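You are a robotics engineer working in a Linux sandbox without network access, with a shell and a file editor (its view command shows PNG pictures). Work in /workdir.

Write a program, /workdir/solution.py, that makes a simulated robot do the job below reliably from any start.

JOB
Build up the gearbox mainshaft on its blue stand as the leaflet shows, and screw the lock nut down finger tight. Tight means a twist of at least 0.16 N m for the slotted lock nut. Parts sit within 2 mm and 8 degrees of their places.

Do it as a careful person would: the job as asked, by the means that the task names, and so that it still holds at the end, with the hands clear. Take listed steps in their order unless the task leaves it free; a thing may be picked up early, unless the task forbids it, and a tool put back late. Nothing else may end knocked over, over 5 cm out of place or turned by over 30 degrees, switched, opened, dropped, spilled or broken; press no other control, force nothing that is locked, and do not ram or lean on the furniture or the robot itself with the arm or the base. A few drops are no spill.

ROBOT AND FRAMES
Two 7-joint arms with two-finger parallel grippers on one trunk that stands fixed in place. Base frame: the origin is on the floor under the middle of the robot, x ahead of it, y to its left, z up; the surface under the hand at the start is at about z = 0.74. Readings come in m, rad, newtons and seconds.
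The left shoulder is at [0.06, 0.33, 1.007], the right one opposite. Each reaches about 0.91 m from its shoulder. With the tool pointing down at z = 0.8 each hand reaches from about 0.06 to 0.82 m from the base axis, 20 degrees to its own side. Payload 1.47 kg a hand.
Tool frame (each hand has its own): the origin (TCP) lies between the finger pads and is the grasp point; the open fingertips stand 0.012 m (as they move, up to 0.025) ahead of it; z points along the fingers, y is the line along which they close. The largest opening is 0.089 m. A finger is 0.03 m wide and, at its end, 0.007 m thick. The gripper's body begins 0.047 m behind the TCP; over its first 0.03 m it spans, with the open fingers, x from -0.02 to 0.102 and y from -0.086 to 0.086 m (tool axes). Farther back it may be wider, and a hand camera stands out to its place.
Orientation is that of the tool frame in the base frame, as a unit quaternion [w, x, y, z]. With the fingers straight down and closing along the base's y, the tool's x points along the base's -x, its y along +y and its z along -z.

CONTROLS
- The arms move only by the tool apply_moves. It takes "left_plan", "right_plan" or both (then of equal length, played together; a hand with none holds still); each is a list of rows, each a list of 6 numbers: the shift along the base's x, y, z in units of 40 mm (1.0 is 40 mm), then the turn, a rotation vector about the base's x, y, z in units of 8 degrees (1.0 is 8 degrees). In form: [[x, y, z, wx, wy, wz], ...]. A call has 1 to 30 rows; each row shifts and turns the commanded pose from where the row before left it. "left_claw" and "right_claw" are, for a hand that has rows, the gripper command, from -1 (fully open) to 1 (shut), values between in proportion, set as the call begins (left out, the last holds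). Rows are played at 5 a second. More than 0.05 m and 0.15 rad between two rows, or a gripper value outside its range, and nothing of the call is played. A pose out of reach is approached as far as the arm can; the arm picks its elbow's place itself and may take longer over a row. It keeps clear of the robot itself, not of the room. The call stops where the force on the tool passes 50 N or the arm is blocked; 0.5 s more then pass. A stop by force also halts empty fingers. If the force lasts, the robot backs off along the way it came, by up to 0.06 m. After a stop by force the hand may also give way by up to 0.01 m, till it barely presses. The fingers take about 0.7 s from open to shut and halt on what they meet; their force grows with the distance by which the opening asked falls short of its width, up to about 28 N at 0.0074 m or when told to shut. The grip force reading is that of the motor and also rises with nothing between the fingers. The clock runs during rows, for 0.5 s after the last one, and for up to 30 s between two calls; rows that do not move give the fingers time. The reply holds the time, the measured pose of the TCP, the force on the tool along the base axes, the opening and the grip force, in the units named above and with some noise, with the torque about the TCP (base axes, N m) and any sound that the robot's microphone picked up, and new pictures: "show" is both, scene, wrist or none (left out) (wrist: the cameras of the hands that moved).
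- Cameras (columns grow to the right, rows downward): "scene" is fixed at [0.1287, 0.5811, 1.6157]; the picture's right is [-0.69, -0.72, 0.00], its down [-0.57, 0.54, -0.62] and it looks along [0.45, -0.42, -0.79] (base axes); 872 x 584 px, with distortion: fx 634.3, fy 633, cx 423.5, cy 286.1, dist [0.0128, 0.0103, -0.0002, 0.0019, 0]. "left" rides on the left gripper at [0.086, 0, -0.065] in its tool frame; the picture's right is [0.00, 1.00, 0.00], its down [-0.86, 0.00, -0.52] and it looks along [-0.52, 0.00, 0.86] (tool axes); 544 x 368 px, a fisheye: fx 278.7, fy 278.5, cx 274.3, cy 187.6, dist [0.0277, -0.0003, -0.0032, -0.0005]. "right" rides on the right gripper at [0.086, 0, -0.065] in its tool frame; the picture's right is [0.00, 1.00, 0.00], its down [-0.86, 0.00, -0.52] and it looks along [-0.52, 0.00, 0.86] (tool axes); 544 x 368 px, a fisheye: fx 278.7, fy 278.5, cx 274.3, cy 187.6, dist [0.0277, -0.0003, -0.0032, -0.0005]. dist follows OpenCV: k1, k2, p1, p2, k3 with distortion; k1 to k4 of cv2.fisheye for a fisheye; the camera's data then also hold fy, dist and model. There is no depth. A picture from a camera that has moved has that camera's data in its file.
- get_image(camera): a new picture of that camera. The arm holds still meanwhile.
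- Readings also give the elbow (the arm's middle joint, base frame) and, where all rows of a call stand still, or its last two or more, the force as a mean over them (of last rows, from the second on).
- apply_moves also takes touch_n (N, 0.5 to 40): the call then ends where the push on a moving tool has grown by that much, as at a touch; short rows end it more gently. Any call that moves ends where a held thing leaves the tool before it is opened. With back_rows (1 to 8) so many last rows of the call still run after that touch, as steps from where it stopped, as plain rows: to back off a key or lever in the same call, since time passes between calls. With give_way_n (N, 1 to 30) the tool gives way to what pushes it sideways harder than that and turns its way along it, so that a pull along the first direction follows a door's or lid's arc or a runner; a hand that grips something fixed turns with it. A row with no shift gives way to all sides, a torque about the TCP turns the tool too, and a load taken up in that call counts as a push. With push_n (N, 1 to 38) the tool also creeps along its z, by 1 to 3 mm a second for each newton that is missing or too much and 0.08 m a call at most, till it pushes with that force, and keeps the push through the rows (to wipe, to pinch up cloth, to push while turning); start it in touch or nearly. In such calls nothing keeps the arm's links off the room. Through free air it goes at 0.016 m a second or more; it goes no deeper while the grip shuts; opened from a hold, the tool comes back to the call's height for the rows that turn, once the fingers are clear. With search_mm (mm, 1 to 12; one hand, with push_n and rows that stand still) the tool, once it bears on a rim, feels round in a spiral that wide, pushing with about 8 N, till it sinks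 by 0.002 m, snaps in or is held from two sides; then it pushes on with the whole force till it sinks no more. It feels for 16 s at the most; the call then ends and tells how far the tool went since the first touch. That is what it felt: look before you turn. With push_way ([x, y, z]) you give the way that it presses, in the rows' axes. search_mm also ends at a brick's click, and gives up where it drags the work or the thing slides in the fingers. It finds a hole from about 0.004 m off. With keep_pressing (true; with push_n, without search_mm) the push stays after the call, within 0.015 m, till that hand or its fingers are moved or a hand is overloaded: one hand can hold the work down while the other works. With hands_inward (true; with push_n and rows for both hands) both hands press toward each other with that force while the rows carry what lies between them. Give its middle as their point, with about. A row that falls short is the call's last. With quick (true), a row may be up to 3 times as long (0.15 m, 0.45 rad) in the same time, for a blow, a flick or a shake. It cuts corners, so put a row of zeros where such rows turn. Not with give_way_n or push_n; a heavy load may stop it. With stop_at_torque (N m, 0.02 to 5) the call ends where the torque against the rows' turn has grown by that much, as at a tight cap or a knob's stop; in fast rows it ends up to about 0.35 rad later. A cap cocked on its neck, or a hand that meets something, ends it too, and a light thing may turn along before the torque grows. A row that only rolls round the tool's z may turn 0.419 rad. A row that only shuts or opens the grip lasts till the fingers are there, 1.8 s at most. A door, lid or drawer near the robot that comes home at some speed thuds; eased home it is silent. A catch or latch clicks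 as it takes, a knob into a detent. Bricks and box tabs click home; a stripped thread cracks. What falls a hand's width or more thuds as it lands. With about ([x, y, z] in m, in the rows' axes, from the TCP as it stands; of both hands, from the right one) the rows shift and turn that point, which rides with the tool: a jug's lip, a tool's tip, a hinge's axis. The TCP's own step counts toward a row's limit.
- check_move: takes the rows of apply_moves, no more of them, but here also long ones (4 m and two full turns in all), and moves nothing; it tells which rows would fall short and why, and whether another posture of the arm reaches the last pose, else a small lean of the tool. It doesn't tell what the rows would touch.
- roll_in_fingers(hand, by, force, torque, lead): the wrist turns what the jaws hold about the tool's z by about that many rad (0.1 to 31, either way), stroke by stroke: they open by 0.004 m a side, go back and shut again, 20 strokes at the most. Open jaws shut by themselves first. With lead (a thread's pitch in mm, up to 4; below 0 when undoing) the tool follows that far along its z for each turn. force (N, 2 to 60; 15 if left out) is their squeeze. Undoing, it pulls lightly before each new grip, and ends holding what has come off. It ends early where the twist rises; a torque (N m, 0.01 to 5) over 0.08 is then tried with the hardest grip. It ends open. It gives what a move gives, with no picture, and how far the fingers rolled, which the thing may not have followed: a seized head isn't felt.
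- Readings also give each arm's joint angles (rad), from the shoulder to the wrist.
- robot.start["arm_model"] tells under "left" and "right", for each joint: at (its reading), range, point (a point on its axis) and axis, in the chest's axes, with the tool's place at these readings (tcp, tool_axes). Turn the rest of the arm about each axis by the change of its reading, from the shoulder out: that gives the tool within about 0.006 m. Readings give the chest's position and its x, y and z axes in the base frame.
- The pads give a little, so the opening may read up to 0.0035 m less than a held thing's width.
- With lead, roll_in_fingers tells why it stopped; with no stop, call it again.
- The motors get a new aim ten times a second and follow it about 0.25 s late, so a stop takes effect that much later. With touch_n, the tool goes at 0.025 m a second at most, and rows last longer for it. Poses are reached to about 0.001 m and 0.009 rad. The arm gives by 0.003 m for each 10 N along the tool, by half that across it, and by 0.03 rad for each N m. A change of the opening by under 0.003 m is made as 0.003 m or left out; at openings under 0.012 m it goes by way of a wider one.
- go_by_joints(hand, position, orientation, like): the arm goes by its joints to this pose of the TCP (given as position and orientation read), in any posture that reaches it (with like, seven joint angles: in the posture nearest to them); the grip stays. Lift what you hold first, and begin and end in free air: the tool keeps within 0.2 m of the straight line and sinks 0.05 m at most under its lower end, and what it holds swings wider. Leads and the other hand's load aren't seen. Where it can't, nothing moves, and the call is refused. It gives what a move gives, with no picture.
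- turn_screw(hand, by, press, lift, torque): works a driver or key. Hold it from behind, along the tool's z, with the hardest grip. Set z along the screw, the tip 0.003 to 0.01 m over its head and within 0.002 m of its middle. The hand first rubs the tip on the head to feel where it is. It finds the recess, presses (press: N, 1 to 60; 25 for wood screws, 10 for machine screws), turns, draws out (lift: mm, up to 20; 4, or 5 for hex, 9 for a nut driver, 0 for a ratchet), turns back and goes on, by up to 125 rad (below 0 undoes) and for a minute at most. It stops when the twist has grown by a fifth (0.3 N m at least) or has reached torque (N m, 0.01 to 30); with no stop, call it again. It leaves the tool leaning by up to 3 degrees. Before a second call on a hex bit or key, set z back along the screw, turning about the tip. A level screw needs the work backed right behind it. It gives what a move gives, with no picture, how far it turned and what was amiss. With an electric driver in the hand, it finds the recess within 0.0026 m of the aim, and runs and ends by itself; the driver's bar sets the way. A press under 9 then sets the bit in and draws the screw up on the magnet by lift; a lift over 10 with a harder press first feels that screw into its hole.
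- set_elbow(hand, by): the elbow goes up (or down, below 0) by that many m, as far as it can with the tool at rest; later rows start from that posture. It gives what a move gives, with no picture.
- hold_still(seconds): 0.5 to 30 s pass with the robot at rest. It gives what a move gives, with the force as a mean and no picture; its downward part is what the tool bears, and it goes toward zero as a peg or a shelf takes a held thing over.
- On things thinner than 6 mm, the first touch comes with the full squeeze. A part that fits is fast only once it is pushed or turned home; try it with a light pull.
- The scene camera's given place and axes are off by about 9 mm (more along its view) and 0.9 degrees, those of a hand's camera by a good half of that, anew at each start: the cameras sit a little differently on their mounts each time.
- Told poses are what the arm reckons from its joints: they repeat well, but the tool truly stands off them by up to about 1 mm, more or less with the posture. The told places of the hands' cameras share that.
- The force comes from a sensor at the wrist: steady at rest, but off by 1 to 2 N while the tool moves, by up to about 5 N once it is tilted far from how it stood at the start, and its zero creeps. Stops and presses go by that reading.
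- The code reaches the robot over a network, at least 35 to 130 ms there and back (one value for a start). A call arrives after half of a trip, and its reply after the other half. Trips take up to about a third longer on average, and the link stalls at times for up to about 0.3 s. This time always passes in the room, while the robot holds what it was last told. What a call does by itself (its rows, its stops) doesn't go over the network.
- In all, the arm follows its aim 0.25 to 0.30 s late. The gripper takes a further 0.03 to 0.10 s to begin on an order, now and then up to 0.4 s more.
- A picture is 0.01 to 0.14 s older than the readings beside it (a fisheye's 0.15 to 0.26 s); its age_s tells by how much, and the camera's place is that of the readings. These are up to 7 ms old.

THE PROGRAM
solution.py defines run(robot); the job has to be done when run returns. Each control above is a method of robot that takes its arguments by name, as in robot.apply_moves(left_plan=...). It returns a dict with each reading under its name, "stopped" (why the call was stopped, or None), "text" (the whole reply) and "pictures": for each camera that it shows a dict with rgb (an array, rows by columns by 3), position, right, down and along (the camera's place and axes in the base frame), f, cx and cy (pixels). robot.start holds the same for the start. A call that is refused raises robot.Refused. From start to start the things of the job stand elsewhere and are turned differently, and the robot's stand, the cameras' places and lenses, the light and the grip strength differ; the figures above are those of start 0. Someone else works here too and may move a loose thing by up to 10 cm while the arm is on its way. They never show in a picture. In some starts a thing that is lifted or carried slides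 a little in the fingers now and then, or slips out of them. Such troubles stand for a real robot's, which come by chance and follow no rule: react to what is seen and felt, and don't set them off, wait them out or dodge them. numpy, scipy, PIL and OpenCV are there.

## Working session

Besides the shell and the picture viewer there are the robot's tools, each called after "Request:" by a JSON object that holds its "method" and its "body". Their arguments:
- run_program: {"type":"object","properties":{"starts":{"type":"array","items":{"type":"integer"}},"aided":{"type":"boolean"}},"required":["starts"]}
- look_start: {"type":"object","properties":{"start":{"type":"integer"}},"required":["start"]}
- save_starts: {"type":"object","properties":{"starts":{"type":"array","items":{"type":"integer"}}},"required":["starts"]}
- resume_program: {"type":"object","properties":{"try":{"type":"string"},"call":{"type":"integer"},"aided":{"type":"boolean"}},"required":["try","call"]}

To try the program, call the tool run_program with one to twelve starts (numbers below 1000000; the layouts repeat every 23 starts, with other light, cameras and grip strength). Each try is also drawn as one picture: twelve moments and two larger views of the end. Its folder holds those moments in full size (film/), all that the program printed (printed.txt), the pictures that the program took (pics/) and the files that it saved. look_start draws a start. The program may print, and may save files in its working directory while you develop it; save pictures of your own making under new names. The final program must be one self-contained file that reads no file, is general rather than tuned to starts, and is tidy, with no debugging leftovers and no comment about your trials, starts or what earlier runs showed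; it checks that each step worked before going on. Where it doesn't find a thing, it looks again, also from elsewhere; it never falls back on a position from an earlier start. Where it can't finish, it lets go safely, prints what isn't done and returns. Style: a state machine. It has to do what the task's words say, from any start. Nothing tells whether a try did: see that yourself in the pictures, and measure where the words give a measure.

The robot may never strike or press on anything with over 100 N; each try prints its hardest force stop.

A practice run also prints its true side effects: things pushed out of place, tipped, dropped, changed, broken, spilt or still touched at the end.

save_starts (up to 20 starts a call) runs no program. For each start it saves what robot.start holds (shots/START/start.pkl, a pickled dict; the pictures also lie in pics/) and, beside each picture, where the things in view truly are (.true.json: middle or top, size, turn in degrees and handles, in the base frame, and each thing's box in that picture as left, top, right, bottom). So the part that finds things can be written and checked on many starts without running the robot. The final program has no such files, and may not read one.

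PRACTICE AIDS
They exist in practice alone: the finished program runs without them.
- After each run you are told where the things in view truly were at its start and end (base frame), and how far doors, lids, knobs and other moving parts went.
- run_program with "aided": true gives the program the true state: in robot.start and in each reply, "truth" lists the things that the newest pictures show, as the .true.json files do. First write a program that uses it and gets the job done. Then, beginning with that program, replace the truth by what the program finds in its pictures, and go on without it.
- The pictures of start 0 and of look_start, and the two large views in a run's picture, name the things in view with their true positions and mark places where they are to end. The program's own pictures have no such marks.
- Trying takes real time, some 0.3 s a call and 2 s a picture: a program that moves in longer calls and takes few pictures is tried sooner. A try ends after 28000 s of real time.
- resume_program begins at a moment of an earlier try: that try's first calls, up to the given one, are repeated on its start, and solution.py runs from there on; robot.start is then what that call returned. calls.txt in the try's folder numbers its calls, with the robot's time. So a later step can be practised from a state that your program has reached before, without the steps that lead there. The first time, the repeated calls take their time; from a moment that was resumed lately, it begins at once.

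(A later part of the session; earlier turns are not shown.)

Request:
{"method": "resume_program", "body": {"try": "059_start366", "call": 472, "aided": true}}

```text
start 366: the program ran to its end; ended at 655 s after 1 calls; force stops 0; side effects: ms sleeve is still touched; picture: runs/061_start366/film.png
truly, at the start (base frame, m): bronze thrust washer middle [0.664, -0.208, 0.759], turned -94.0 degrees; large needle bearing middle [0.437, 0.055, 0.753], turned -126.0 degrees; large gear middle [0.599, 0.273, 0.761], turned -125.0 degrees; brass synchro ring middle [0.752, -0.123, 0.761], turned -94.0 degrees; splined hub middle [0.521, 0.383, 0.756], turned 18.0 degrees; grooved sleeve middle [0.705, 0.06, 0.756], turned 169.0 degrees; brass synchro ring middle [0.747, -0.213, 0.761], turned -94.0 degrees; small needle bearing middle [0.443, -0.056, 0.752], turned -4.0 degrees; medium gear middle [0.538, 0.123, 0.752], turned 124.0 degrees; black spacer middle [0.573, -0.148, 0.755], turned 146.0 degrees; small gear middle [0.496, 0.285, 0.757], turned -2.0 degrees; ball bearing middle [0.584, 0.003, 0.746], turned -49.0 degrees; steel washer middle [0.529, -0.199, 0.759], turned -94.0 degrees; slotted lock nut middle [0.679, 0.377, 0.746], turned 114.0 degrees; parts board middle [0.503, 0.292, 0.751], turned -104.0 degrees
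truly, at the end (base frame, m): large gear middle [0.641, 0.077, 0.8], turned -134.0 degrees; brass synchro ring middle [0.64, 0.077, 0.81], turned -179.0 degrees; splined hub middle [0.64, 0.077, 0.821], turned 60.0 degrees; grooved sleeve middle [0.641, 0.073, 0.838], turned 173.0 degrees; brass synchro ring middle [0.747, -0.213, 0.761], turned -94.0 degrees; small needle bearing middle [0.443, -0.056, 0.752], turned -4.0 degrees; medium gear middle [0.538, 0.123, 0.752], turned 124.0 degrees; black spacer middle [0.573, -0.148, 0.755], turned 146.0 degrees; small gear middle [0.496, 0.285, 0.757], turned -2.0 degrees; ball bearing middle [0.584, 0.003, 0.746], turned -49.0 degrees; steel washer middle [0.529, -0.199, 0.759], turned -94.0 degrees; slotted lock nut middle [0.679, 0.377, 0.746], turned 114.0 degrees; parts board middle [0.503, 0.292, 0.751], turned -104.0 degrees; parts board middle [0.642, -0.161, 0.751], turned -94.0 degrees; leaflet middle [0.923, 0.091, 0.873], turned -93.0 degrees
stopped in row 2 (left hand): the force on the tool changed by as much as was asked; the commanded pose now lies on the row's line, as far along as the tool got [0.639  0.0859 0.8524] w 0.0598 lean 68.35280546286346 y [-0.9832 -0.1824 -0.0004] [0.6, -0.1, -1.0] {'name': 'grooved sleeve', 'centre': [0.641, 0.073, 0.838], 'size': [0.06, 0.059, 0.021], 'yaw': 173.0, 'tilt': 3, 'foot_top_z': [0.825, 0.851]} in tool [-0.0086  0.0004  0.0174]
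```

Request:
{"method": "resume_program", "body": {"try": "059_start366", "call": 477, "aided": true}}

```text
start 366: the program ran to its end; ended at 664 s after 1 calls; force stops 0; side effects: ms sleeve is still touched; picture: runs/062_start366/film.png
truly, at the start (base frame, m): bronze thrust washer middle [0.664, -0.208, 0.759], turned -94.0 degrees; large needle bearing middle [0.437, 0.055, 0.753], turned -126.0 degrees; large gear middle [0.599, 0.273, 0.761], turned -125.0 degrees; brass synchro ring middle [0.752, -0.123, 0.761], turned -94.0 degrees; splined hub middle [0.521, 0.383, 0.756], turned 18.0 degrees; grooved sleeve middle [0.705, 0.06, 0.756], turned 169.0 degrees; brass synchro ring middle [0.747, -0.213, 0.761], turned -94.0 degrees; small needle bearing middle [0.443, -0.056, 0.752], turned -4.0 degrees; medium gear middle [0.538, 0.123, 0.752], turned 124.0 degrees; black spacer middle [0.573, -0.148, 0.755], turned 146.0 degrees; small gear middle [0.496, 0.285, 0.757], turned -2.0 degrees; ball bearing middle [0.584, 0.003, 0.746], turned -49.0 degrees; steel washer middle [0.529, -0.199, 0.759], turned -94.0 degrees; slotted lock nut middle [0.679, 0.377, 0.746], turned 114.0 degrees; parts board middle [0.503, 0.292, 0.751], turned -104.0 degrees
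truly, at the end (base frame, m): large gear middle [0.641, 0.077, 0.8], turned -134.0 degrees; brass synchro ring middle [0.64, 0.077, 0.81], turned -179.0 degrees; splined hub middle [0.64, 0.077, 0.821], turned 62.0 degrees; grooved sleeve middle [0.642, 0.07, 0.833], turned -176.0 degrees; brass synchro ring middle [0.747, -0.213, 0.761], turned -94.0 degrees; small needle bearing middle [0.443, -0.056, 0.752], turned -4.0 degrees; medium gear middle [0.538, 0.123, 0.752], turned 124.0 degrees; black spacer middle [0.573, -0.148, 0.755], turned 146.0 degrees; small gear middle [0.496, 0.285, 0.757], turned -2.0 degrees; ball bearing middle [0.584, 0.003, 0.746], turned -49.0 degrees; steel washer middle [0.529, -0.199, 0.759], turned -94.0 degrees; slotted lock nut middle [0.679, 0.377, 0.746], turned 114.0 degrees; parts board middle [0.503, 0.292, 0.751], turned -104.0 degrees; parts board middle [0.642, -0.161, 0.751], turned -94.0 degrees; leaflet middle [0.923, 0.091, 0.873], turned -93.0 degrees
None [0.6364 0.0852 0.8386] w 0.0605 lean 68.62077592752091 y [-0.9362 -0.3515  0.0059] [-3.5, 4.2, 14.1] {'name': 'grooved sleeve', 'centre': [0.642, 0.07, 0.833], 'size': [0.06, 0.059, 0.021], 'yaw': -176.0, 'tilt': 26, 'foot_top_z': [0.808, 0.858]} in tool [0.0007 0.0001 0.0171]
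```

```bash
cd /workdir && cp built_059.py solution.py && sed -n 80,140p dev.py
```

```text
                if np.linalg.norm((h.p - j.tip)[:2]) < left[0]: raise Done
            h.jump = cut
            try: h.travel(*upright(h.held, j.heading, j.tip + 0.035 * UP), j.room())
            except Done: pass
            del h.jump
            log('** dropping at', h.p); h.play([[0.] * 6], left_claw=float(max(-1, 1 - 2 * (h.width + .006) / WIDEST))); h.held = None
        elif what == 'plate':
            room, best = j.room(), None
            off = (0.036 if j.step > 2 else 0.033) + j.kind.diameter / 2
            for z in np.arange(0.757, 0.92, 0.01):
                c = [upright(h.held, hd, j.on_axis(z) + off * level(a)) for a in [rnd.uniform(0, 6.28) for _ in range(4)] for hd in np.arange(24) * 15 * DEG]
                p, R = map(np.array, zip(*c)); q, s = h.arm.postures(p, R)
                ok = np.isfinite(s) & (s < 1) & (room.clearance(placed(h.outline(h.width + .008), p, R)).min(1) > 2 * MM) & (h.arm_gaps(q, room) > .01)
                if ok.any(): best = p[ok.argmax()], R[ok.argmax()]; break
            h.travel(best[0] + 0.05 * UP, best[1], room); h.slide(*best, step=.008, touch=5)
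            log('** releasing at', j.foot - j.tip); h.grip(h.width + .008); h.slide(h.p + 0.05 * UP)
        else:
            if what == 'rim': h.held = Part(j.kind, h.held.middle, -h.held.axis)
            if what == 'invert': j.turn_over()
            j.set_down(*j.free_place())
        raise Trouble('injected')
    Job.thread = injected
    pick = Job.pick
    def forced(j):
        if plan.get(j.step, [0])[:1] != ['drag']: return pick(j)
        plan[j.step].pop(0); log('** inject drag', j.kind.name, j.part.middle); return j.drag
    Job.pick = forced
def run(robot):
    import os
    spy = Spy(robot); instrument(spy); inject(spy)
    try:
        if os.path.exists('/workdir/resume.json'):
            c = json.load(open('/workdir/resume.json')); spy.start = {**pickle.load(open(f'/workdir/shots/{c["start"]}/start.pkl', 'rb')), **robot.start, **robot.hold_still(seconds=0.5)}
            j = Job(spy); j.step = c['step']; j.survey(); j.tip, j.heading, j.feel_error = np.array(c['tip']), c['heading'] * DEG, c['feel']
            real = j.survey; j.survey = lambda: (setattr(j, 'survey', real), j.locate)[1]; j.run()
        else: built.run(spy)
    except Exception:
        log(traceback.format_exc()); raise
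    log(f'END t={spy.t:.0f} cpu={time.process_time():.0f} real={time.time()-T0:.0f}')
```

```bash
cd /workdir; ls; cmp solution.py built_059.py && echo same; wc -l solution.py; ls src
```

```text
__pycache__
bc.py
build.py
built.py
built_040.py
built_043.py
built_047.py
built_059.py
cache
cal0.py
cam.py
col1.py
core0.py
data.py
dev.py
e1.py
e2.py
e3.py
e4.py
e5.py
ed.py
ev.py
exp0.py
exp1.py
exp2.py
exp3.py
feat.py
kin0.py
lay.py
lg.sh
lib0.py
mkplan.py
mont.py
o1.txt
o2.txt
o3.txt
o4.txt
p1.py
p2.py
p3.py
pics
plans.json
rl.py
runs
seq.py
sh.py
shots
solution.py
src
src_bak1
src_bak2
src_bak3
src_bak4
start0
stub.py
t1.py
t10.py
t11.py
t12.py
t13.py
t14.py
t15.py
t16.py
t17.py
t18.py
t19.py
t2.py
t20.py
t21.py
t22.py
t23.py
t24.py
t25.py
t26.py
t27.py
t28.py
t29.py
t3.py
t30.py
t31.py
t32.py
t33.py
t34.py
t35.py
t36.py
t37.py
t38.py
t39.py
t4.py
t40.py
t41.py
t42.py
t43.py
t44.py
t45.py
t46.py
t47.py
t48.py
t49.py
t5.py
t50.py
t51.py
t52.py
t53.py
t54.py
t55.py
t56.py
t6.py
t7.py
t8.py
t9.py
tr.py
unused.py
v
v1.py
w1.py
w2.py
w3.py
w4.py
w5.py
w6.py
w7.py
w8.py
w9.py
same
1675 solution.py
a_basics.py
b_arm.py
c_room.py
d_hand.py
e_view.py
f_fit.py
g_chart.py
h_grasp.py
i_job.py
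```

```bash
cd /workdir; cat src/i_job.py
```

```text
# Camera x and y, heading and lean of the hand for each picture of the survey.
SURVEY = [(0.56, 0.3, 120, 20), (0.48, 0.5, 90, 20), (0.66, 0.5, 90, 20), (0.8, 0.48, 15, 20), (0.66, 0.24, 40, 45),
          (0.78, 0.3, 0, 10), (0.48, 0.3, 0, 10), (0.4, 0.14, -90, 25), (0.62, 0.12, -80, 45), (0.72, 0.04, 0, 20),
          (0.74, -0.1, -45, 30), (0.64, -0.2, -90, 30), (0.48, -0.2, -90, 10), (0.48, 0.0, -150, 30)]
SHAFT_HEIGHT = 0.1765
JOURNAL = 0.025
NUT_PITCH = 1.5
NUT_TORQUE = 0.25
PROBE_LEAN = 64 * DEG
PROBE_OPENING = 0.0205
TWIST, STROKE = 64 * DEG, 13 * DEG
# How far these parts go onto the tip before they are let go, to be pressed or screwed home.
STARTED_AT = {BALL_BEARING: 0.013, LOCK_NUT: 0.007}
ATTEMPTS = 10


class Job:
    """The state machine. Each state is a method that returns the next state, or None at the end."""

    def __init__(self, robot):
        self.left, self.right = Hand(robot, "left"), Hand(robot, "right")
        self.hand = self.left
        self.bench = self.tip = self.heading = self.part = self.grasp = self.survey_views = self.views = None
        self.feel_error = None      # by how much a felt height reads too high
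        self.step = self.attempts = self.surveys = 0
        self.threaded = False       # the present part is, or may be, on the shaft
        self.tight = False          # the nut has stopped the wrist

    def run(self):
        state = self.survey
        while state:
            try:
                state = state()
            except (Trouble, ValueError) as trouble:    # a fit to unusable pictures raises ValueError
                print(f"{self.kind.name}: {trouble}")
                self.attempts += 1
                state = self.recover
            if state and self.attempts > ATTEMPTS:
                state = self.give_up

    @property
    def kind(self):
        return STEPS[min(self.step, len(STEPS) - 1)][0]

    @property
    def seat(self):
        return BENCH + STEPS[self.step][1]

    @property
    def at_shaft(self):
        return self.tip is not None and np.linalg.norm((self.hand.p - self.tip)[:2]) < 0.035

    def on_axis(self, height):
        return np.array([*self.tip[:2], height])

    def room(self, without=None, stack=True):
        if self.bench is None:
            return UNEXPLORED
        middle = self.bench.plate.middle if self.tip is None else self.tip
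        prisms = [self.bench.wall, self.bench.plate, Prism(middle, BENCH + 0.042, 0.03)]
        prisms += self.bench.boards + self.bench.clutter
        prisms += [peg for peg in self.bench.bare_pegs if without is None or peg.beside(without.middle) > 0]
        prisms += [part.prism() for part in self.bench.parts if part is not without]
        if stack:
            prisms += [Prism(middle, BENCH + SHAFT_HEIGHT + 0.007, 0.015)]
            prisms += [Prism(middle, BENCH + seat + kind.height, kind.diameter / 2)
                       for kind, seat in STEPS[:self.step + self.threaded]]
        return Room(prisms, self.bench.tall, middle[1])

    def rest(self, hand):
        hand.travel(*RESTS[hand.side], self.room())

    # Looking

    def survey(self):
        """Photographs the bench, calibrates the camera and finds all that is still to be fitted."""
        self.rest(self.right)
        self.left.grip(WIDEST)
        shift = 0.03 * min(self.surveys, 1) * level(2.4 * self.surveys)
        self.surveys += 1
        views, room = [], self.room()
        for x, y, heading, lean in SURVEY:
            R = aim(heading * DEG, lean * DEG)
            places = np.array([x, y, 1.08]) - R @ LENS + np.array([shift, 0 * shift])
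            q, strain = self.left.arm.postures(places, np.array([R, R]))
            usable = np.isfinite(strain) & (self.left.gaps(q, room) > 0).all(1)
            if usable.any():
                self.left.travel(places[usable.argmax()], R, room)
                views.append(self.left.look())
        if self.left.mount is None:
            self.left.mount = calibrate(views)
            for view in views:
                view.remount(self.left.mount)
        if self.feel_error is None:
            self.bench = Bench(views)
        self.bench.parts.clear()
        self.bench.find_parts(views, [kind for kind, _ in STEPS[self.step:]], self.room())
        self.survey_views = views
        return self.gauge_shaft if self.feel_error is None else self.locate

    def gauge_shaft(self):
        """Measures the tip as the camera will see it while threading, then feels for the collar and the axis."""
        self.tip = np.array([*self.bench.plate.middle, BENCH + SHAFT_HEIGHT])
        self.heading = self.choose_heading()
        R = aim(self.heading, 50 * DEG)
        offset = 0.012 * UP - R @ pad_point(50 * DEG, 0.04)
        self.left.travel(self.tip + offset + 0.02 * UP, R, self.room())
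        for _ in range(4):
            self.left.settle(self.tip + offset, R)
            tip = Part(SHAFT_TIP, self.tip - UP * SHAFT_TIP.height / 2, UP)
            self.tip[:2] = centred(self.left.look(), tip, 2.5 * MM).middle[:2]
            if np.linalg.norm((self.tip - tip.middle)[:2]) < 0.4 * MM:
                break
        error = self.feel_top(0.030, self.tip[2] + 0.004, self.seat - 0.006) - self.seat
        if abs(error) > 4 * MM:
            raise Trouble("the shaft's collar is not where it was expected")
        self.feel_axis()
        self.feel_error = error
        self.withdraw()
        return self.locate

    def feel_axis(self):
        """Shuts the fingers on the shaft, which draws the hand sideways onto its axis."""
        hand = self.left
        hand.slide(hand.p + 0.012 * UP)
        hand.grip(0)
        if abs(hand.width - JOURNAL) > 3 * MM:
            raise Trouble("the fingers did not close on the shaft")
        across = unit(hand.R[:, 1] * [1, 1, 0])
        self.tip += across * ((hand.p + hand.R @ lowest_edge(hand.width) - self.tip) @ across)
        hand.grip(JOURNAL + 0.012)

    def choose_heading(self):
        """A heading at the shaft from which the hand reaches every seat and can twist a part by one spline."""
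        room = self.room(stack=False)
        for heading in np.array([-100, -90, -80, -110, 10, 0, 20]) * DEG:
            poses = [(aim(heading + twist, lean), height) for twist, height in ((0, 0.2), (0, 0.05), (TWIST, 0.08))
                     for lean in (50 * DEG, 68 * DEG)]
            p = np.array([self.on_axis(BENCH + height) - R @ pad_point(50 * DEG, 0.04) for R, height in poses])
            q, strain = self.left.arm.postures(p, np.array([R for R, _ in poses]))
            if np.isfinite(strain).all() and self.left.arm_gaps(q, room).min() > 0.005:
                return heading
        raise Trouble("the hand cannot work at the shaft")

    def close_looks(self, part):
        """Two pictures of a part from different sides, past the shaft and the tall things."""
        ways = np.vstack([UP * np.cos(slant) + circle(12) * np.sin(slant) for slant in (0.52, 0.75)])
        place, steep, views = part.middle, ways[:, 2] > 0.8, []
        open_sight = self.room(part).sight(place, ways) > 0.012
        if part.lying and not part.kind.tube:
            open_sight &= abs(ways @ part.axis) > 0.4
        self.left.grip(WIDEST)
        for _ in range(2):
            fresh = open_sight & (angle_between(ways, views[0].p - place) > 0.7 if views else True)
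            for distance, usable in (0.19, steep), (0.26, steep), (0.24, ~steep), (0.33, True):
                view = self.left.view_from(place, ways[fresh & usable], distance, self.room())
                if view:
                    views.append(view)
                    break
        return views

    def doubt(self, part, reason, grave=False):
        """Asks for a new survey, unless the doubt is slight and the last survey found the part again in spite of it."""
        if grave or not any(part.repeats(wrong) for wrong in self.bench.mistakes):
            self.bench.mistakes.append(part)
            raise Trouble(reason)

    def measure(self, part, views):
        """Fits the part to the views and lays it level where it stands on level ground."""
        crops = Crops(views, part.middle)
        found = crops.search(self.kind, part.middle, fallen=part.lying)
        if found.kind is part.kind:
            found = max(found, crops.fit(part, 0.001, 0.05, resting), key=lambda fit: fit.score)
        ground, slack = self.bench.ground(found)
        axis = unit(found.axis * [1, 1, 0]) if found.lying else UP
        if angle_between(found.axis, axis) < slack:
            flat = Part(found.kind, found.middle + (found.axis - axis) * part.kind.height / 2 * (not found.lying), axis)
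            flat = crops.fit(flat.laid_on(ground), (0.002, 0.002, 0.001), 1e-4)
            if abs(flat.low - ground) < 4 * MM or part.kind.thin:
                found = flat.laid_on(ground)
        if found.score < 0.05 or crops.judge(found) < -0.33:
            self.doubt(part, "it is not where it was seen", grave=found.score < 0.05)
        self.bench.parts[self.bench.parts.index(part)] = self.part = found

    def locate(self):
        """Looks closely at the next part."""
        parts = [part for part in self.bench.parts if part.kind.name == self.kind.name]
        if not parts:
            raise Trouble("it is not in sight")
        part = min(parts, key=lambda part: np.linalg.norm(part.middle - self.tip))
        self.views = (self.close_looks(part) + nearest(self.survey_views, part.middle, self.room(part)))[:2]
        self.measure(part, self.views)
        return self.pick

    # Handling

    def suits(self, held):
        """Whether a part that is held like this can be turned over, or lowered before the shaft meets the hand."""
        lean = angle_between(held.axis, -UP)
        if held.kind is not self.kind:
            return lean > 45 * DEG
        if self.kind is LOCK_NUT:
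            return can_stand(held) and lean > 54 * DEG
        return can_stand(held) and self.deepest(held) < self.seat + (0.018 if self.step < 3 else 0)

    def deepest(self, held):
        return self.tip[2] - room_for_shaft(held.foot, held.axis)

    def pick(self):
        """Takes the part; the right hand takes what the left cannot reach."""
        grasp = plan_grasp(self.left, self.part, self.room(self.part), self.suits)
        if grasp:
            self.hover(grasp)
            view = self.left.look()
            self.measure(self.part, self.views + [view])
            latest = Crops([view], self.part.middle)
            again = latest.fit(self.part, (0.003, 0.003, 0.001), 1e-4)
            if np.linalg.norm((again.middle - self.part.middle)[:2]) > 3 * MM or latest.judge(again) < -0.45:
                self.doubt(self.part, "it has moved")
            grasp = plan_grasp(self.left, self.part, self.room(self.part), self.suits)
        if not grasp:
            grasp = plan_grasp(self.right, self.part, self.room(self.part), can_stand)
            if not grasp:
                return self.drag
            self.rest(self.left)
            self.hand = self.right
        self.take(grasp)
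        if self.hand is self.right or not self.suits(grasp.held):
            return self.set_aside
        return self.thread if self.hand.held.kind is self.kind else self.turn_over

    def drag(self):
        """Draws a part that cannot be gripped where it lies into the open, with the shut fingertips."""
        hand, part = self.left, self.part
        touch, shift = plan_drag(hand, part, self.room(part))
        self.hover(touch)
        hand.settle(touch.p + 0.015 * UP, touch.R)
        hand.slide(touch.p - UP * (part.prism().top - part.low + 2 * MM), touch.R, step=0.004, touch=4)
        hand.play([[*shift / 25 / 0.04, 0, 0, 0]] * 25, push_n=7, push_way=[0, 0, -1], touch_n=15)
        hand.slide(hand.p + HOVER * UP)
        self.bench.note_taken(part)
        self.attempts += 1
        return self.survey

    def take(self, grasp):
        hand, self.grasp = self.hand, grasp
        self.hover(grasp)
        hand.settle(grasp.p + 0.03 * grasp.away, grasp.R)
        hand.slide(grasp.p - 2 * MM * UP * self.part.lies_flat, grasp.R, step=0.005, touch=5)
        if np.linalg.norm(hand.p - grasp.p) > 3.5 * MM:
            raise Trouble("the fingers met something on their way down")
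        self.bench.note_taken(self.part)
        self.close_on(hand, Part(self.part.kind, self.part.middle, grasp.R @ grasp.held.axis))
        self.bench.parts.remove(self.part)
        hand.slide(hand.p + HOVER * grasp.away, step=0.008)

    def hover(self, grasp):
        self.hand.grip(grasp.opening)
        self.hand.travel(grasp.p + HOVER * grasp.away, grasp.R, self.room())

    def close_on(self, hand, part):
        """Shuts the fingers on the part, which centres it between them."""
        hand.grip(0)
        held = part.moved(-hand.R.T @ hand.p, hand.R.T)
        if not -(1.8 + 0.4 * part.kind.teeth) * MM < hand.width - held.gripped < MM:
            self.bench.mistakes.append(part)
            raise Trouble("the fingers did not close on it")
        square = [1, 0, 1] if held.gripped == part.kind.diameter else [0, 1, 0]
        hand.held = Part(part.kind, held.middle * [1, 0, 1], unit(held.axis * square))

    def free_place(self):
        """A pose that puts the held part on a free piece of the bench, or else back where it was taken."""
        hand, room = self.hand, self.room()
        places = box_points((0.34, 0.54), self.tip[1] + np.array([-0.3, 0.3]), (BENCH, BENCH), 0.02)
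        cost = np.linalg.norm(places - [0.44, self.tip[1], BENCH], axis=1) - 6 * room.clearance(places, 0.08)
        places = places[np.argsort(cost)[:40]]
        for place in places:
            p, R = map(np.array, zip(*(put_down(hand.held, heading, place) for heading in np.arange(24) * 15 * DEG)))
            q, strain = hand.arm.postures(p, R)
            points = placed(hand.outline(hand.width + 0.016), p + 2 * MM * UP, R)
            free = (room.clearance(points).min(1) > MM) & (TRUNK.beside(points).min(1) > 0.03)
            free &= (placed(GRIPPER_BODY, p, R)[..., 2].min(1) > BENCH + 4 * MM) & (hand.arm_gaps(q, room) > 0.01)
            cost = np.where(free, strain + 0.2 * abs(q - hand.q).max(1), np.inf)
            if not can_stand(hand.held):
                cost = (cost + np.roll(cost, 12)) / 2       # it may have to be taken again from the other side
            if cost.min() < 2:
                return p[cost.argmin()], R[cost.argmin()]
        return self.grasp.p, self.grasp.R

    def set_down(self, p, R):
        hand, held = self.hand, self.hand.held
        hand.travel(p + 0.045 * UP, R, self.room())
        hand.settle(p + 0.02 * UP, R)
        hand.slide(p - 4 * MM * UP, R, step=0.004, touch=4)
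        hand.grip(hand.width + 0.016)
        self.part = held.moved(hand.p, hand.R).laid_on(BENCH)
        self.bench.parts.append(self.part)
        hand.slide(hand.p + HOVER * UP)

    def set_aside(self):
        """Puts the part where the left hand can take it well."""
        self.set_down(*self.free_place())
        if self.hand is self.right:
            self.rest(self.right)
            self.hand = self.left
        self.attempts += 1
        return self.locate

    def turn_over(self):
        """Stands a part that is upside down on its rim, and takes it again from the other side."""
        hand = self.left
        hand.held = Part(self.kind, hand.held.middle, -hand.held.axis)
        self.set_down(*self.free_place())
        grasp = plan_grasp(hand, self.part, self.room(self.part), can_stand)
        if not grasp:
            raise Trouble("it cannot be reached on its rim")
        self.take(grasp)
        return self.set_aside

    # Work at the shaft

    def look_in_hand(self):
        """Measures how the part sits in the fingers. They centre it, but it may have slid along them."""
        hand = self.left
        view = hand.look()
        p, R = hand.p, hand.R
        before = hand.held.moved(p, R)
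        found = fit_between_pads([view], before, R[:, 1])
        doubtful = self.kind is LOCK_NUT or np.linalg.norm(found.middle - before.middle) > 2.5 * MM
        if doubtful and before.foot[2] > self.tip[2] + 2 * MM:
            # The rings of the stack below can pass for the part, so it is also seen against another background.
            hand.slide(p + [-0.03, 0, 0.015], step=0.015)
            aside = hand.look()
            aside.p, aside.R = view.p, view.R
            hand.slide(p, R, step=0.015)
            found = fit_between_pads([view, aside], before, R[:, 1])
        hand.held = centred(view, found, MM).moved(-R.T @ p, R.T)
        hand.held.middle[1] = 0

    @property
    def foot(self):
        return self.left.p + self.left.R @ self.left.held.foot

    def thread(self):
        """Brings the part over the tip, works it down as far as the hand can go and lets go."""
        hand = self.left
        hand.travel(*upright(hand.held, self.heading, self.tip + 0.035 * UP), self.room())
        self.threaded = True
        for height in self.tip[2] + 0.012, None, None:
            height = height or self.foot[2] + 0.005
            hand.slide(hand.p + UP * (height - self.foot[2]), step=0.008, touch=None if height > self.tip[2] else 12)
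            self.centre()
            if self.work_down():
                break
        if self.foot[2] > self.tip[2] - 4 * MM:
            hand.slide(hand.p + 0.03 * UP)
            self.threaded = False
            return self.set_aside
        if self.kind is LOCK_NUT and not self.rests_on_thread():
            self.withdraw()
            self.threaded = False
            return self.turn_over
        hand.grip(hand.width + 0.016)
        return self.press if self.kind is BALL_BEARING else self.check

    def rests_on_thread(self):
        """Pushes lightly on the held nut. One that is upside down does not catch, but slides on."""
        self.left.slide(self.left.p + UP * (self.seat + 3 * MM - self.foot[2]), step=0.002, touch=4)
        return self.foot[2] > self.seat + 5.5 * MM

    def centre(self):
        """Stands the held part upright on the shaft's axis, at its present height."""
        hand = self.left
        self.look_in_hand()
        p, R = upright(hand.held, self.heading, self.on_axis(self.foot[2]))
        if self.foot[2] > self.tip[2] + 2 * MM:
            hand.settle(p, R)
        else:
            hand.slide(p, R, touch=12)

    def finger_stop(self):
        """The height at which fingers that hold the present part come down on the parts below."""
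        wider = [seat + kind.belt[1] for kind, seat in STEPS[:self.step] if kind.diameter > self.kind.diameter - MM]
        return BENCH + max(wider, default=0)

    def release_height(self):
        """How far down the hand is to take the foot of the held part."""
        hand = self.left
        if self.kind in STARTED_AT:
            return self.tip[2] - STARTED_AT[self.kind]
        under_foot = self.foot[2] - placed(np.vstack(finger_points(hand.width)), hand.p, hand.R)[:, 2].min()
        return max(self.seat, self.deepest(hand.held) + 2 * MM, self.finger_stop() + under_foot)

    def work_down(self):
        """Lowers the held part. Where it catches, the hand presses and twists it to and fro, then feels round."""
        hand, kind, goal = self.left, self.kind, self.release_height()
        span = 2 * np.pi / kind.splines + 4 * DEG if kind.splines else 2 * STROKE
        push = {"push_n": 14 if kind.splines else 5 if kind.thin else 10, "push_way": [0, 0, -1]}
        strokes = int(np.ceil(span / STROKE))
        ways, free, idle = cycle([1] * strokes + [-1] * strokes), True, 0
        for _ in range(60):
            before = self.foot[2]
            if free:
                hand.slide(hand.p + UP * (goal - 2 * MM - before), step=0.005, touch=5)
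            elif idle < 2 * strokes:
                rows = [[0, 0, 0, 0, 0, next(ways) * span / strokes / 6 / (8 * DEG)]] * 6
                hand.play(rows, about=(self.foot - hand.p).tolist(), give_way_n=2, **push)
            elif idle == 2 * strokes and kind is not BALL_BEARING:
                hand.play([[0.0] * 6] * 3, search_mm=3, **push)
            else:
                break
            sunk = before - self.foot[2]
            if self.foot[2] < goal + 2 * MM:
                return True
            idle = 0 if free or sunk > 0.5 * MM else idle + 1
            free = not free and sunk > 6 * MM
        return self.foot[2] < self.seat + 8 * MM

    def press(self):
        """Presses the ball bearing home with upright fingertips, which twist it to and fro."""
        hand, R = self.left, aim(self.heading, 0)
        self.withdraw()
        hand.travel(self.tip + 0.06 * UP, R, self.room())
        hand.grip(PROBE_OPENING)
        hand.settle(self.tip + UP * (0.018 + fingertip(hand.width)), R)
        hand.slide(self.on_axis(self.seat + fingertip(hand.width)), R, step=0.005, touch=5)
        idle = 0
        for stroke in range(30):
            before = hand.p[2]
            hand.play([[0, 0, 0, 0, 0, 0.5 * (-1) ** stroke]] * 6, push_n=min(18 + 6 * stroke, 36))
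            idle = 0 if hand.p[2] < before - 0.3 * MM else idle + 1
            if idle == 2:
                break
        self.withdraw()
        return self.check

    def feel_top(self, opening, start, end):
        """Lowers the fingertips on both sides of the shaft between two heights; gives that at which they stop."""
        hand = self.left
        R, corner = aim(self.heading, PROBE_LEAN), lowest_edge(opening)
        if angle_between(hand.R[:, 2], UP) > 150 * DEG or np.linalg.norm((hand.p - self.tip)[:2]) > 0.04:
            start = self.tip[2] + 0.025
            hand.travel(self.on_axis(start + 0.01) - R @ corner, R, self.room())
        hand.slide(hand.p + UP * max(0, start - placed(corner[None], hand.p, hand.R)[0, 2]), step=0.015)
        hand.settle(self.on_axis(start) - R @ corner, R)
        hand.grip(opening)
        corner = lowest_edge(hand.width)
        hand.slide(self.on_axis(end) - R @ corner, R, step=0.005, touch=8)
        return (hand.p + hand.R @ corner)[2]

    def withdraw(self):
        hand = self.left
        hand.slide(hand.p + UP * max(0.01, self.tip[2] + 0.035 - placed(hand.outline(), hand.p, hand.R)[:, 2].min()))

    def check(self):
        """Presses on the part and feels whether it sits at its height."""
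        hand, kind = self.left, self.kind
        top = self.seat + kind.height
        start = np.clip(hand.p[2] + kind.height - 0.008, top + 0.008, self.tip[2] + kind.height + 0.004)
        felt = self.feel_top(max(kind.bore + 2.5 * MM, PROBE_OPENING), start, top - (0.005 if kind.thin else 0.010))
        excess = felt - self.feel_error - top
        if excess < -(1.7 if kind.thin else 7) * MM:
            print(f"{kind.name}: it is not on the shaft")
            self.withdraw()
            self.attempts, self.threaded = self.attempts + 1, False
            return self.survey
        print(f"{kind.name}: {excess / MM:+.1f} mm from its seat")
        self.threaded = True
        if excess < 1.5 * MM and (self.tight or kind is not LOCK_NUT):
            self.withdraw()
            self.step, self.attempts, self.threaded = self.step + 1, 0, False
            return self.locate if self.step < len(STEPS) else self.finish
        self.part = Part(kind, self.on_axis(self.seat + excess + kind.height / 2), UP)
        self.attempts += 1
        if kind is LOCK_NUT and self.part.foot[2] < self.tip[2] - 4.5 * MM:
            return self.tighten
        return self.press if kind is BALL_BEARING else self.reseat

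    def reseat(self):
        """Frees a part that is stuck on the shaft and lowers it again."""
        hand, kind = self.left, self.kind
        rise = max(-3 * MM if kind.thin else kind.belt[0] + 3 * MM, self.finger_stop() + 1.5 * MM - self.part.foot[2])
        if rise > kind.belt[1] - 3 * MM:
            return self.check
        hand.slide(hand.p + 0.006 * UP)
        hand.grip(kind.diameter + 0.016)
        R = aim(self.heading, 58 * DEG)
        p = self.part.foot + rise * UP - R @ pad_point(58 * DEG, kind.diameter)
        hand.settle(p + UP * (kind.height - rise + 0.006), R)
        hand.slide(p, R, step=0.005, touch=5)
        self.close_on(hand, self.part)
        hand.slide(hand.p + 0.003 * UP, step=0.002, touch=15)
        self.centre()
        self.work_down()
        hand.grip(hand.width + 0.016)
        return self.check

    def tighten(self):
        """Rolls the nut down until a new grip turns it no further. One that has jammed is first turned back."""
        hand, foot, opening = self.left, self.part.foot[2], LOCK_NUT.diameter + 0.014
        self.withdraw()
        hand.grip(opening)
        hand.travel(self.tip + 0.06 * UP, aim(self.heading, 0), self.room())
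        turns = [-6] * self.tight + [31] * 8
        self.tight = False
        for turn in turns:
            R, lead = tilt_to(-hand.R[:, 2]).T @ hand.R, np.copysign(NUT_PITCH, turn)
            hand.settle(self.on_axis(max(foot, self.seat) + 4 * MM + fingertip(LOCK_NUT.diameter)), R)
            hand.call("roll_in_fingers", hand="left", by=turn, force=15, torque=NUT_TORQUE, lead=float(lead))
            foot -= lead * MM * hand.rolled / (2 * np.pi)
            self.tight = turn > 0 and "torque" in (hand.stopped or "") and hand.rolled < 0.5
            hand.grip(opening)
            if self.tight:
                break
        self.withdraw()
        return self.check

    # Ends and recovery

    def clear_off(self):
        """Lifts the working hand out of whatever it was doing."""
        hand = self.hand
        low = placed(hand.outline(), hand.p, hand.R)[:, 2].min()
        if not hand.held or self.at_shaft and low < self.tip[2]:
            hand.grip(hand.width + 0.012)
        if self.at_shaft:
            self.withdraw()
        elif low < BENCH + 0.05:
            hand.slide(hand.p + UP * (BENCH + 0.06 - low), step=0.015)

    def recover(self):
        """Sets down what is still held. Feels for a part that may be on the shaft; otherwise looks for it anew."""
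        self.clear_off()
        if self.hand.held:
            self.threaded = False
            return self.set_aside
        if self.hand is self.right:
            self.rest(self.right)
            self.hand = self.left
        if self.feel_error is not None and (self.threaded or self.at_shaft or self.attempts == ATTEMPTS // 2):
            self.left.travel(self.tip + 0.07 * UP, aim(self.heading, PROBE_LEAN), self.room())
            return self.check
        return self.survey

    def finish(self):
        self.rest(self.left)
        print("The mainshaft is built up and the lock nut is tight.")

    def give_up(self):
        """Lets go safely and tells what is left undone."""
        hand = self.hand
        for action in (self.clear_off,
                       lambda: hand.held and self.set_down(*self.free_place()),
                       lambda: hand.held and self.set_down(self.grasp.p, self.grasp.R),
                       lambda: self.rest(hand)):
            try:
                action()
            except Trouble as trouble:
                print(f"While leaving: {trouble}")
        print("Not done:", ", ".join(kind.name for kind, _ in STEPS[self.step:]))


def run(robot):
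    Job(robot).run()
```

```bash
cd /workdir; cat src/a_basics.py src/d_hand.py
```

```text
"""Builds up the gearbox mainshaft on its stand and screws the lock nut down finger tight.

The hand cameras calibrate themselves on a survey of the bench. Every part is a body of revolution
that is fitted to the pictures. The left hand takes each part with leaning fingers, so that the shaft
can pass the palm, threads it on and feels its height. Lengths are in m, angles in rad.
"""
from dataclasses import dataclass
from itertools import cycle, product

import cv2
import numpy as np
from scipy import ndimage
from scipy.optimize import least_squares, linear_sum_assignment
from scipy.spatial.transform import Rotation

MM = 0.001
DEG = np.pi / 180
UP = np.array([0.0, 0.0, 1.0])
BENCH = 0.740
BOARD = BENCH + 0.008
PEG_SEAT = BENCH + 0.018
WIDEST = 0.0888
LENS = np.array([0.086, 0.0, -0.065])
LENS_AXES = np.array([[0.0, -0.8563, -0.5166], [1.0, 0.0, 0.0], [0.0, -0.5166, 0.8563]])


class Trouble(Exception):
    """A step did not come out as meant."""


def rot(vector):
    return Rotation.from_rotvec(vector).as_matrix()


def rotvec(matrix):
    return Rotation.from_matrix(matrix).as_rotvec()


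def unit(v):
    return v / (np.linalg.norm(v, axis=-1, keepdims=True) + 1e-12)


def angle_between(a, b):
    return np.arccos(np.clip((unit(a) * unit(b)).sum(-1), -1, 1))


def level(heading):
    return np.array([np.cos(heading), np.sin(heading), 0.0])


def circle(count):
    """So many level unit vectors, evenly spread."""
    return np.array([level(turn) for turn in np.arange(count) * 2 * np.pi / count])


def tilt_to(axis):
    """The shortest rotation that takes the vertical to this axis."""
    hinge = np.cross(UP, axis)
    hinge = unit(hinge) if np.linalg.norm(hinge) > 1e-9 else level(0)
    return rot(hinge * angle_between(UP, axis))


def aim(heading, lean):
    """Tool axes with the camera on the side of `heading` and the fingers leaning that way."""
    return rot(UP * heading) @ rot([0, -lean, 0]) @ np.diag([1.0, -1.0, -1.0])


def swing(width):
    """The angle of the fingers' links to the tool's z at this opening."""
    return np.arcsin(0.6448 - (WIDEST - width) / 0.11)


def fingertip(width):
    """How far the fingertips stand ahead of the TCP at this opening."""
    return 0.012 + 0.055 * (np.cos(swing(width)) - np.cos(swing(WIDEST)))


def maximise(score, spread, rounds=9, count=120):
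    """Cross-entropy search round the origin. `score` gets many trials at once and whether to be coarse."""
    random = np.random.default_rng(0)
    mean, cover = np.zeros(len(spread)), np.diag(spread)
    for turn in range(rounds):
        trials = mean + random.standard_normal((count * (1 if turn else 3), len(mean))) @ cover.T
        trials[0] = mean
        scores = score(trials, turn < rounds / 2)
        best = np.argsort(-scores)[:count // 10]
        weights = np.log((len(best) + 1) / np.arange(1, len(best) + 1))
        mean = weights @ trials[best] / weights.sum()
        cover = np.linalg.cholesky(0.8 * np.cov(trials[best].T) + 0.2 * cover @ cover.T + 1e-14 * np.eye(len(mean)))
    return scores[best[0]], trials[best[0]]
RESTS = {"left": (np.array([0.36, 0.40, 1.10]), aim(0, 0)),
         "right": (np.array([0.25, -0.48, 1.12]), aim(-60 * DEG, 0))}


class Hand:
    """One arm with its gripper and camera. `held` is the part in its fingers, in tool axes."""

    def __init__(self, robot, side):
        self.robot, self.side = robot, side
        self.arm = Arm(robot.start, side)
        shoulder, rest = self.arm.points[0] * [1, -1, 1], RESTS["right" if side == "left" else "left"][0]
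        dx, dy, _ = (rest - shoulder) / 2
        self.neighbour = Prism((shoulder + rest) / 2, 1.5, 0.12, (np.hypot(dx, dy), 0), np.arctan2(dy, dx))
        self.mount = None
        self.held = None
        self.read(robot.start)

    def read(self, reply):
        def reading(name):
            return np.array(reply[f"{self.side}_{name}"], float)

        self.p, self.q, self.width = reading("position"), reading("joint angles"), float(reading("width"))
        self.R = Rotation.from_quat(np.roll(reading("orientation"), -1)).as_matrix()
        self.stopped, self.rolled = reply["stopped"], abs(reply.get("fingers rolled", 0.0))
        self.fell_short = any("out of reach" in key for key in reply)

    def call(self, control, **arguments):
        try:
            self.read(getattr(self.robot, control)(**arguments))
        except self.robot.Refused as refusal:
            raise Trouble(f"{control} was refused: {refusal}") from None
        if self.held and self.width < self.held.gripped - 8 * MM:
            name, self.held = self.held.kind.name, None
            raise Trouble(f"the {name} slipped out of the fingers")

    def play(self, rows, **options):
        self.call("apply_moves", **{f"{self.side}_plan": np.array(rows).tolist()}, **options)

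    def look(self):
        self.call("hold_still", seconds=0.5)
        picture = self.robot.get_image(camera=self.side)["pictures"][self.side]
        return View(picture, np.zeros(6) if self.mount is None else self.mount, self.width)

    def grip(self, width):
        self.held = None
        self.play([[0.0] * 6], **{f"{self.side}_claw": float(np.clip(1 - 2 * width / WIDEST, -1, 1))})

    def jump(self, q, p, R):
        self.call("go_by_joints", hand=self.side, position=p.tolist(), like=q.tolist(),
                  orientation=np.roll(Rotation.from_matrix(R).as_quat(), 1).tolist())
        if self.stopped:
            if "left the tool" not in self.stopped:
                self.arm.blocked.append(q)
            raise Trouble(f"stopped on the way: {self.stopped}")

    def slide(self, p, R=None, step=0.03, touch=None):
        """Moves straight to a pose. With `touch` (N), a contact that is met twice in one place ends the move."""
        R = self.R if R is None else R
        for repeat in range(4):
            start, shift, turn = self.p, p - self.p, rotvec(R @ self.R.T)
            count = int(min(29, max(np.linalg.norm(shift) / step, np.linalg.norm(turn) / (4 * DEG)))) + 1
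            row = [*(shift / count / 0.04), *(turn / count / (8 * DEG))]
            self.play([row] * count, **({"touch_n": touch} if touch else {}))
            if self.fell_short:
                self.jump(self.q, self.p, self.R)
                raise Trouble("a move went out of reach")
            if self.stopped and not touch and "left the tool" not in self.stopped:
                raise Trouble(f"a move was stopped: {self.stopped}")
            if np.linalg.norm(p - self.p) < 2.5 * MM or repeat and np.linalg.norm(self.p - start) < MM:
                break

    def settle(self, p, R):
        """Goes to a pose in free air and takes out most of what is left of the error."""
        self.slide(p, R, step=0.015)
        for _ in range(3):
            turn = rotvec(R @ self.R.T)
            if np.linalg.norm((p - self.p) * [1, 1, 0.5]) < 0.6 * MM and np.linalg.norm(turn) < 0.6 * DEG:
                break
            self.slide(self.p + 0.7 * (p - self.p), rot(0.7 * turn) @ self.R)

    def outline(self, width=None):
        """Points, in tool axes, that outline the gripper and what it holds."""
        return np.vstack([gripper_points(width or self.width), *([self.held.outline()] if self.held else [])])

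    def arm_gaps(self, q, room):
        balls = self.arm.links(q)
        gaps = np.minimum(room.clearance(balls[..., :3], 0.18), self.neighbour.beside(balls)) - balls[..., 3]
        return np.minimum(gaps, TRUNK.beside(balls) - 0.04).min(1)

    def gaps(self, q, room):
        """For each posture, the least distance from the obstacles of the gripper with its load, and of the arm."""
        points = placed(self.outline(), *self.arm.forward(q)[:2])
        gripper = np.min([room.clearance(points), TRUNK.beside(points), points[..., 2] - BENCH], (0, 2))
        return np.stack([gripper, self.arm_gaps(q, room)], 1)

    def raised(self, q):
        """The posture itself and postures higher up, each with its cost."""
        p, R = self.arm.forward(q[None])[:2]
        inward = -unit((p[0] - self.arm.points[0]) * [1, 1, 0])
        ways = [UP, *(UP + 0.7 * rot(UP * turn) @ inward for turn in (0, -1, 1))]
        shifts = np.array([rise * way for way in ways for rise in (0.03, 0.06, 0.1, 0.15, 0.22)])
        higher, valid = self.arm.solve(p + shifts, np.repeat(R, len(shifts), 0), np.tile(q, (len(shifts), 1)))
        return [(0.0, q)] + list(zip(np.linalg.norm(shifts[valid], axis=1), higher[valid]))

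    def route(self, goal, room, margin):
        """Postures that lead to the goal clear of the obstacles, as low as may be; None if there are none."""
        margins = np.minimum(margin, self.gaps(np.array([self.q, goal]), room).min(0) - 4 * MM)

        def clear(a, b):
            return (self.gaps(np.linspace(a, b, 3 + int(abs(a - b).max() / 0.06)), room) >= margins).all()

        if clear(self.q, goal):
            return [goal]
        ups = [(cost, q) for cost, q in self.raised(self.q) if clear(self.q, q)]
        downs = [(cost, q) for cost, q in self.raised(goal) if clear(q, goal)]
        for _, up, down in sorted(((a + b, up, down) for a, up in ups for b, down in downs), key=lambda way: way[0]):
            if clear(up, down):
                return [up, down, goal]
        middles, strain = self.arm.postures(np.tile(self.arm.points[0] * [1, 0.4, 0] + [0.42, 0, 1.08], (5, 1)),
                                            np.array([aim(heading * DEG, 0) for heading in (0, 50, -50, 100, -100)]))
        for middle in middles[np.isfinite(strain)]:
            up = next((q for _, q in ups if clear(q, middle)), None)
            down = next((q for _, q in downs if clear(middle, q)), None)
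            if up is not None and down is not None:
                return [up, middle, down, goal]
        return None

    def travel(self, p, R, room):
        """Goes to a pose through free air, in stages that keep to the route; in short ones with a part in hand."""
        goal, strain = self.arm.postures(p, R)
        if not np.isfinite(strain[0]):
            raise Trouble("a pose is out of reach")
        corners = self.route(goal[0], room, 0.02) or self.route(goal[0], room, 0.008)
        if not corners:
            raise Trouble("there is no free way for the arm")
        for corner in corners:
            if abs(corner - self.q).max() < 0.01:
                continue
            way, turn = self.arm.forward(np.linspace(self.q, corner, 9))[0], abs(corner - self.q).max()
            length = np.linalg.norm(np.diff(way, axis=0), axis=1).sum() + 0.12 * turn
            stages = np.linspace(self.q, corner, 2 + int(max(turn, length / (0.16 if self.held else 0.7))))[1:]
            for stage in zip(stages, *self.arm.forward(stages)[:2]):
                self.jump(*stage)

    def view_from(self, target, ways, distance, room):
        """Takes a picture of the target from the handiest of these directions, if any will do."""
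        axes = np.array([aim(heading, lean) for heading in np.arange(0, 360, 20) * DEG
                         for lean in np.arange(-10, 61, 10) * DEG])
        sight = -np.einsum("wi,rij->wrj", ways, axes)
        pitch = np.arctan2(-sight[..., 0], sight[..., 2])
        way, turn = np.nonzero((abs(pitch - 19 * DEG) < 8 * DEG) & (abs(sight[..., 1]) < 0.55))
        if not len(way):
            return None
        p = target + distance * ways[way] - axes[turn] @ LENS
        q, strain = self.arm.postures(p, axes[turn])
        cost = strain + abs(q - self.q).max(1)
        for best in np.argsort(cost)[:np.isfinite(cost).sum()]:
            if self.gaps(q[best][None], room).min() > 0.025:
                self.travel(p[best], axes[turn[best]], room)
                return self.look()
        return None
```

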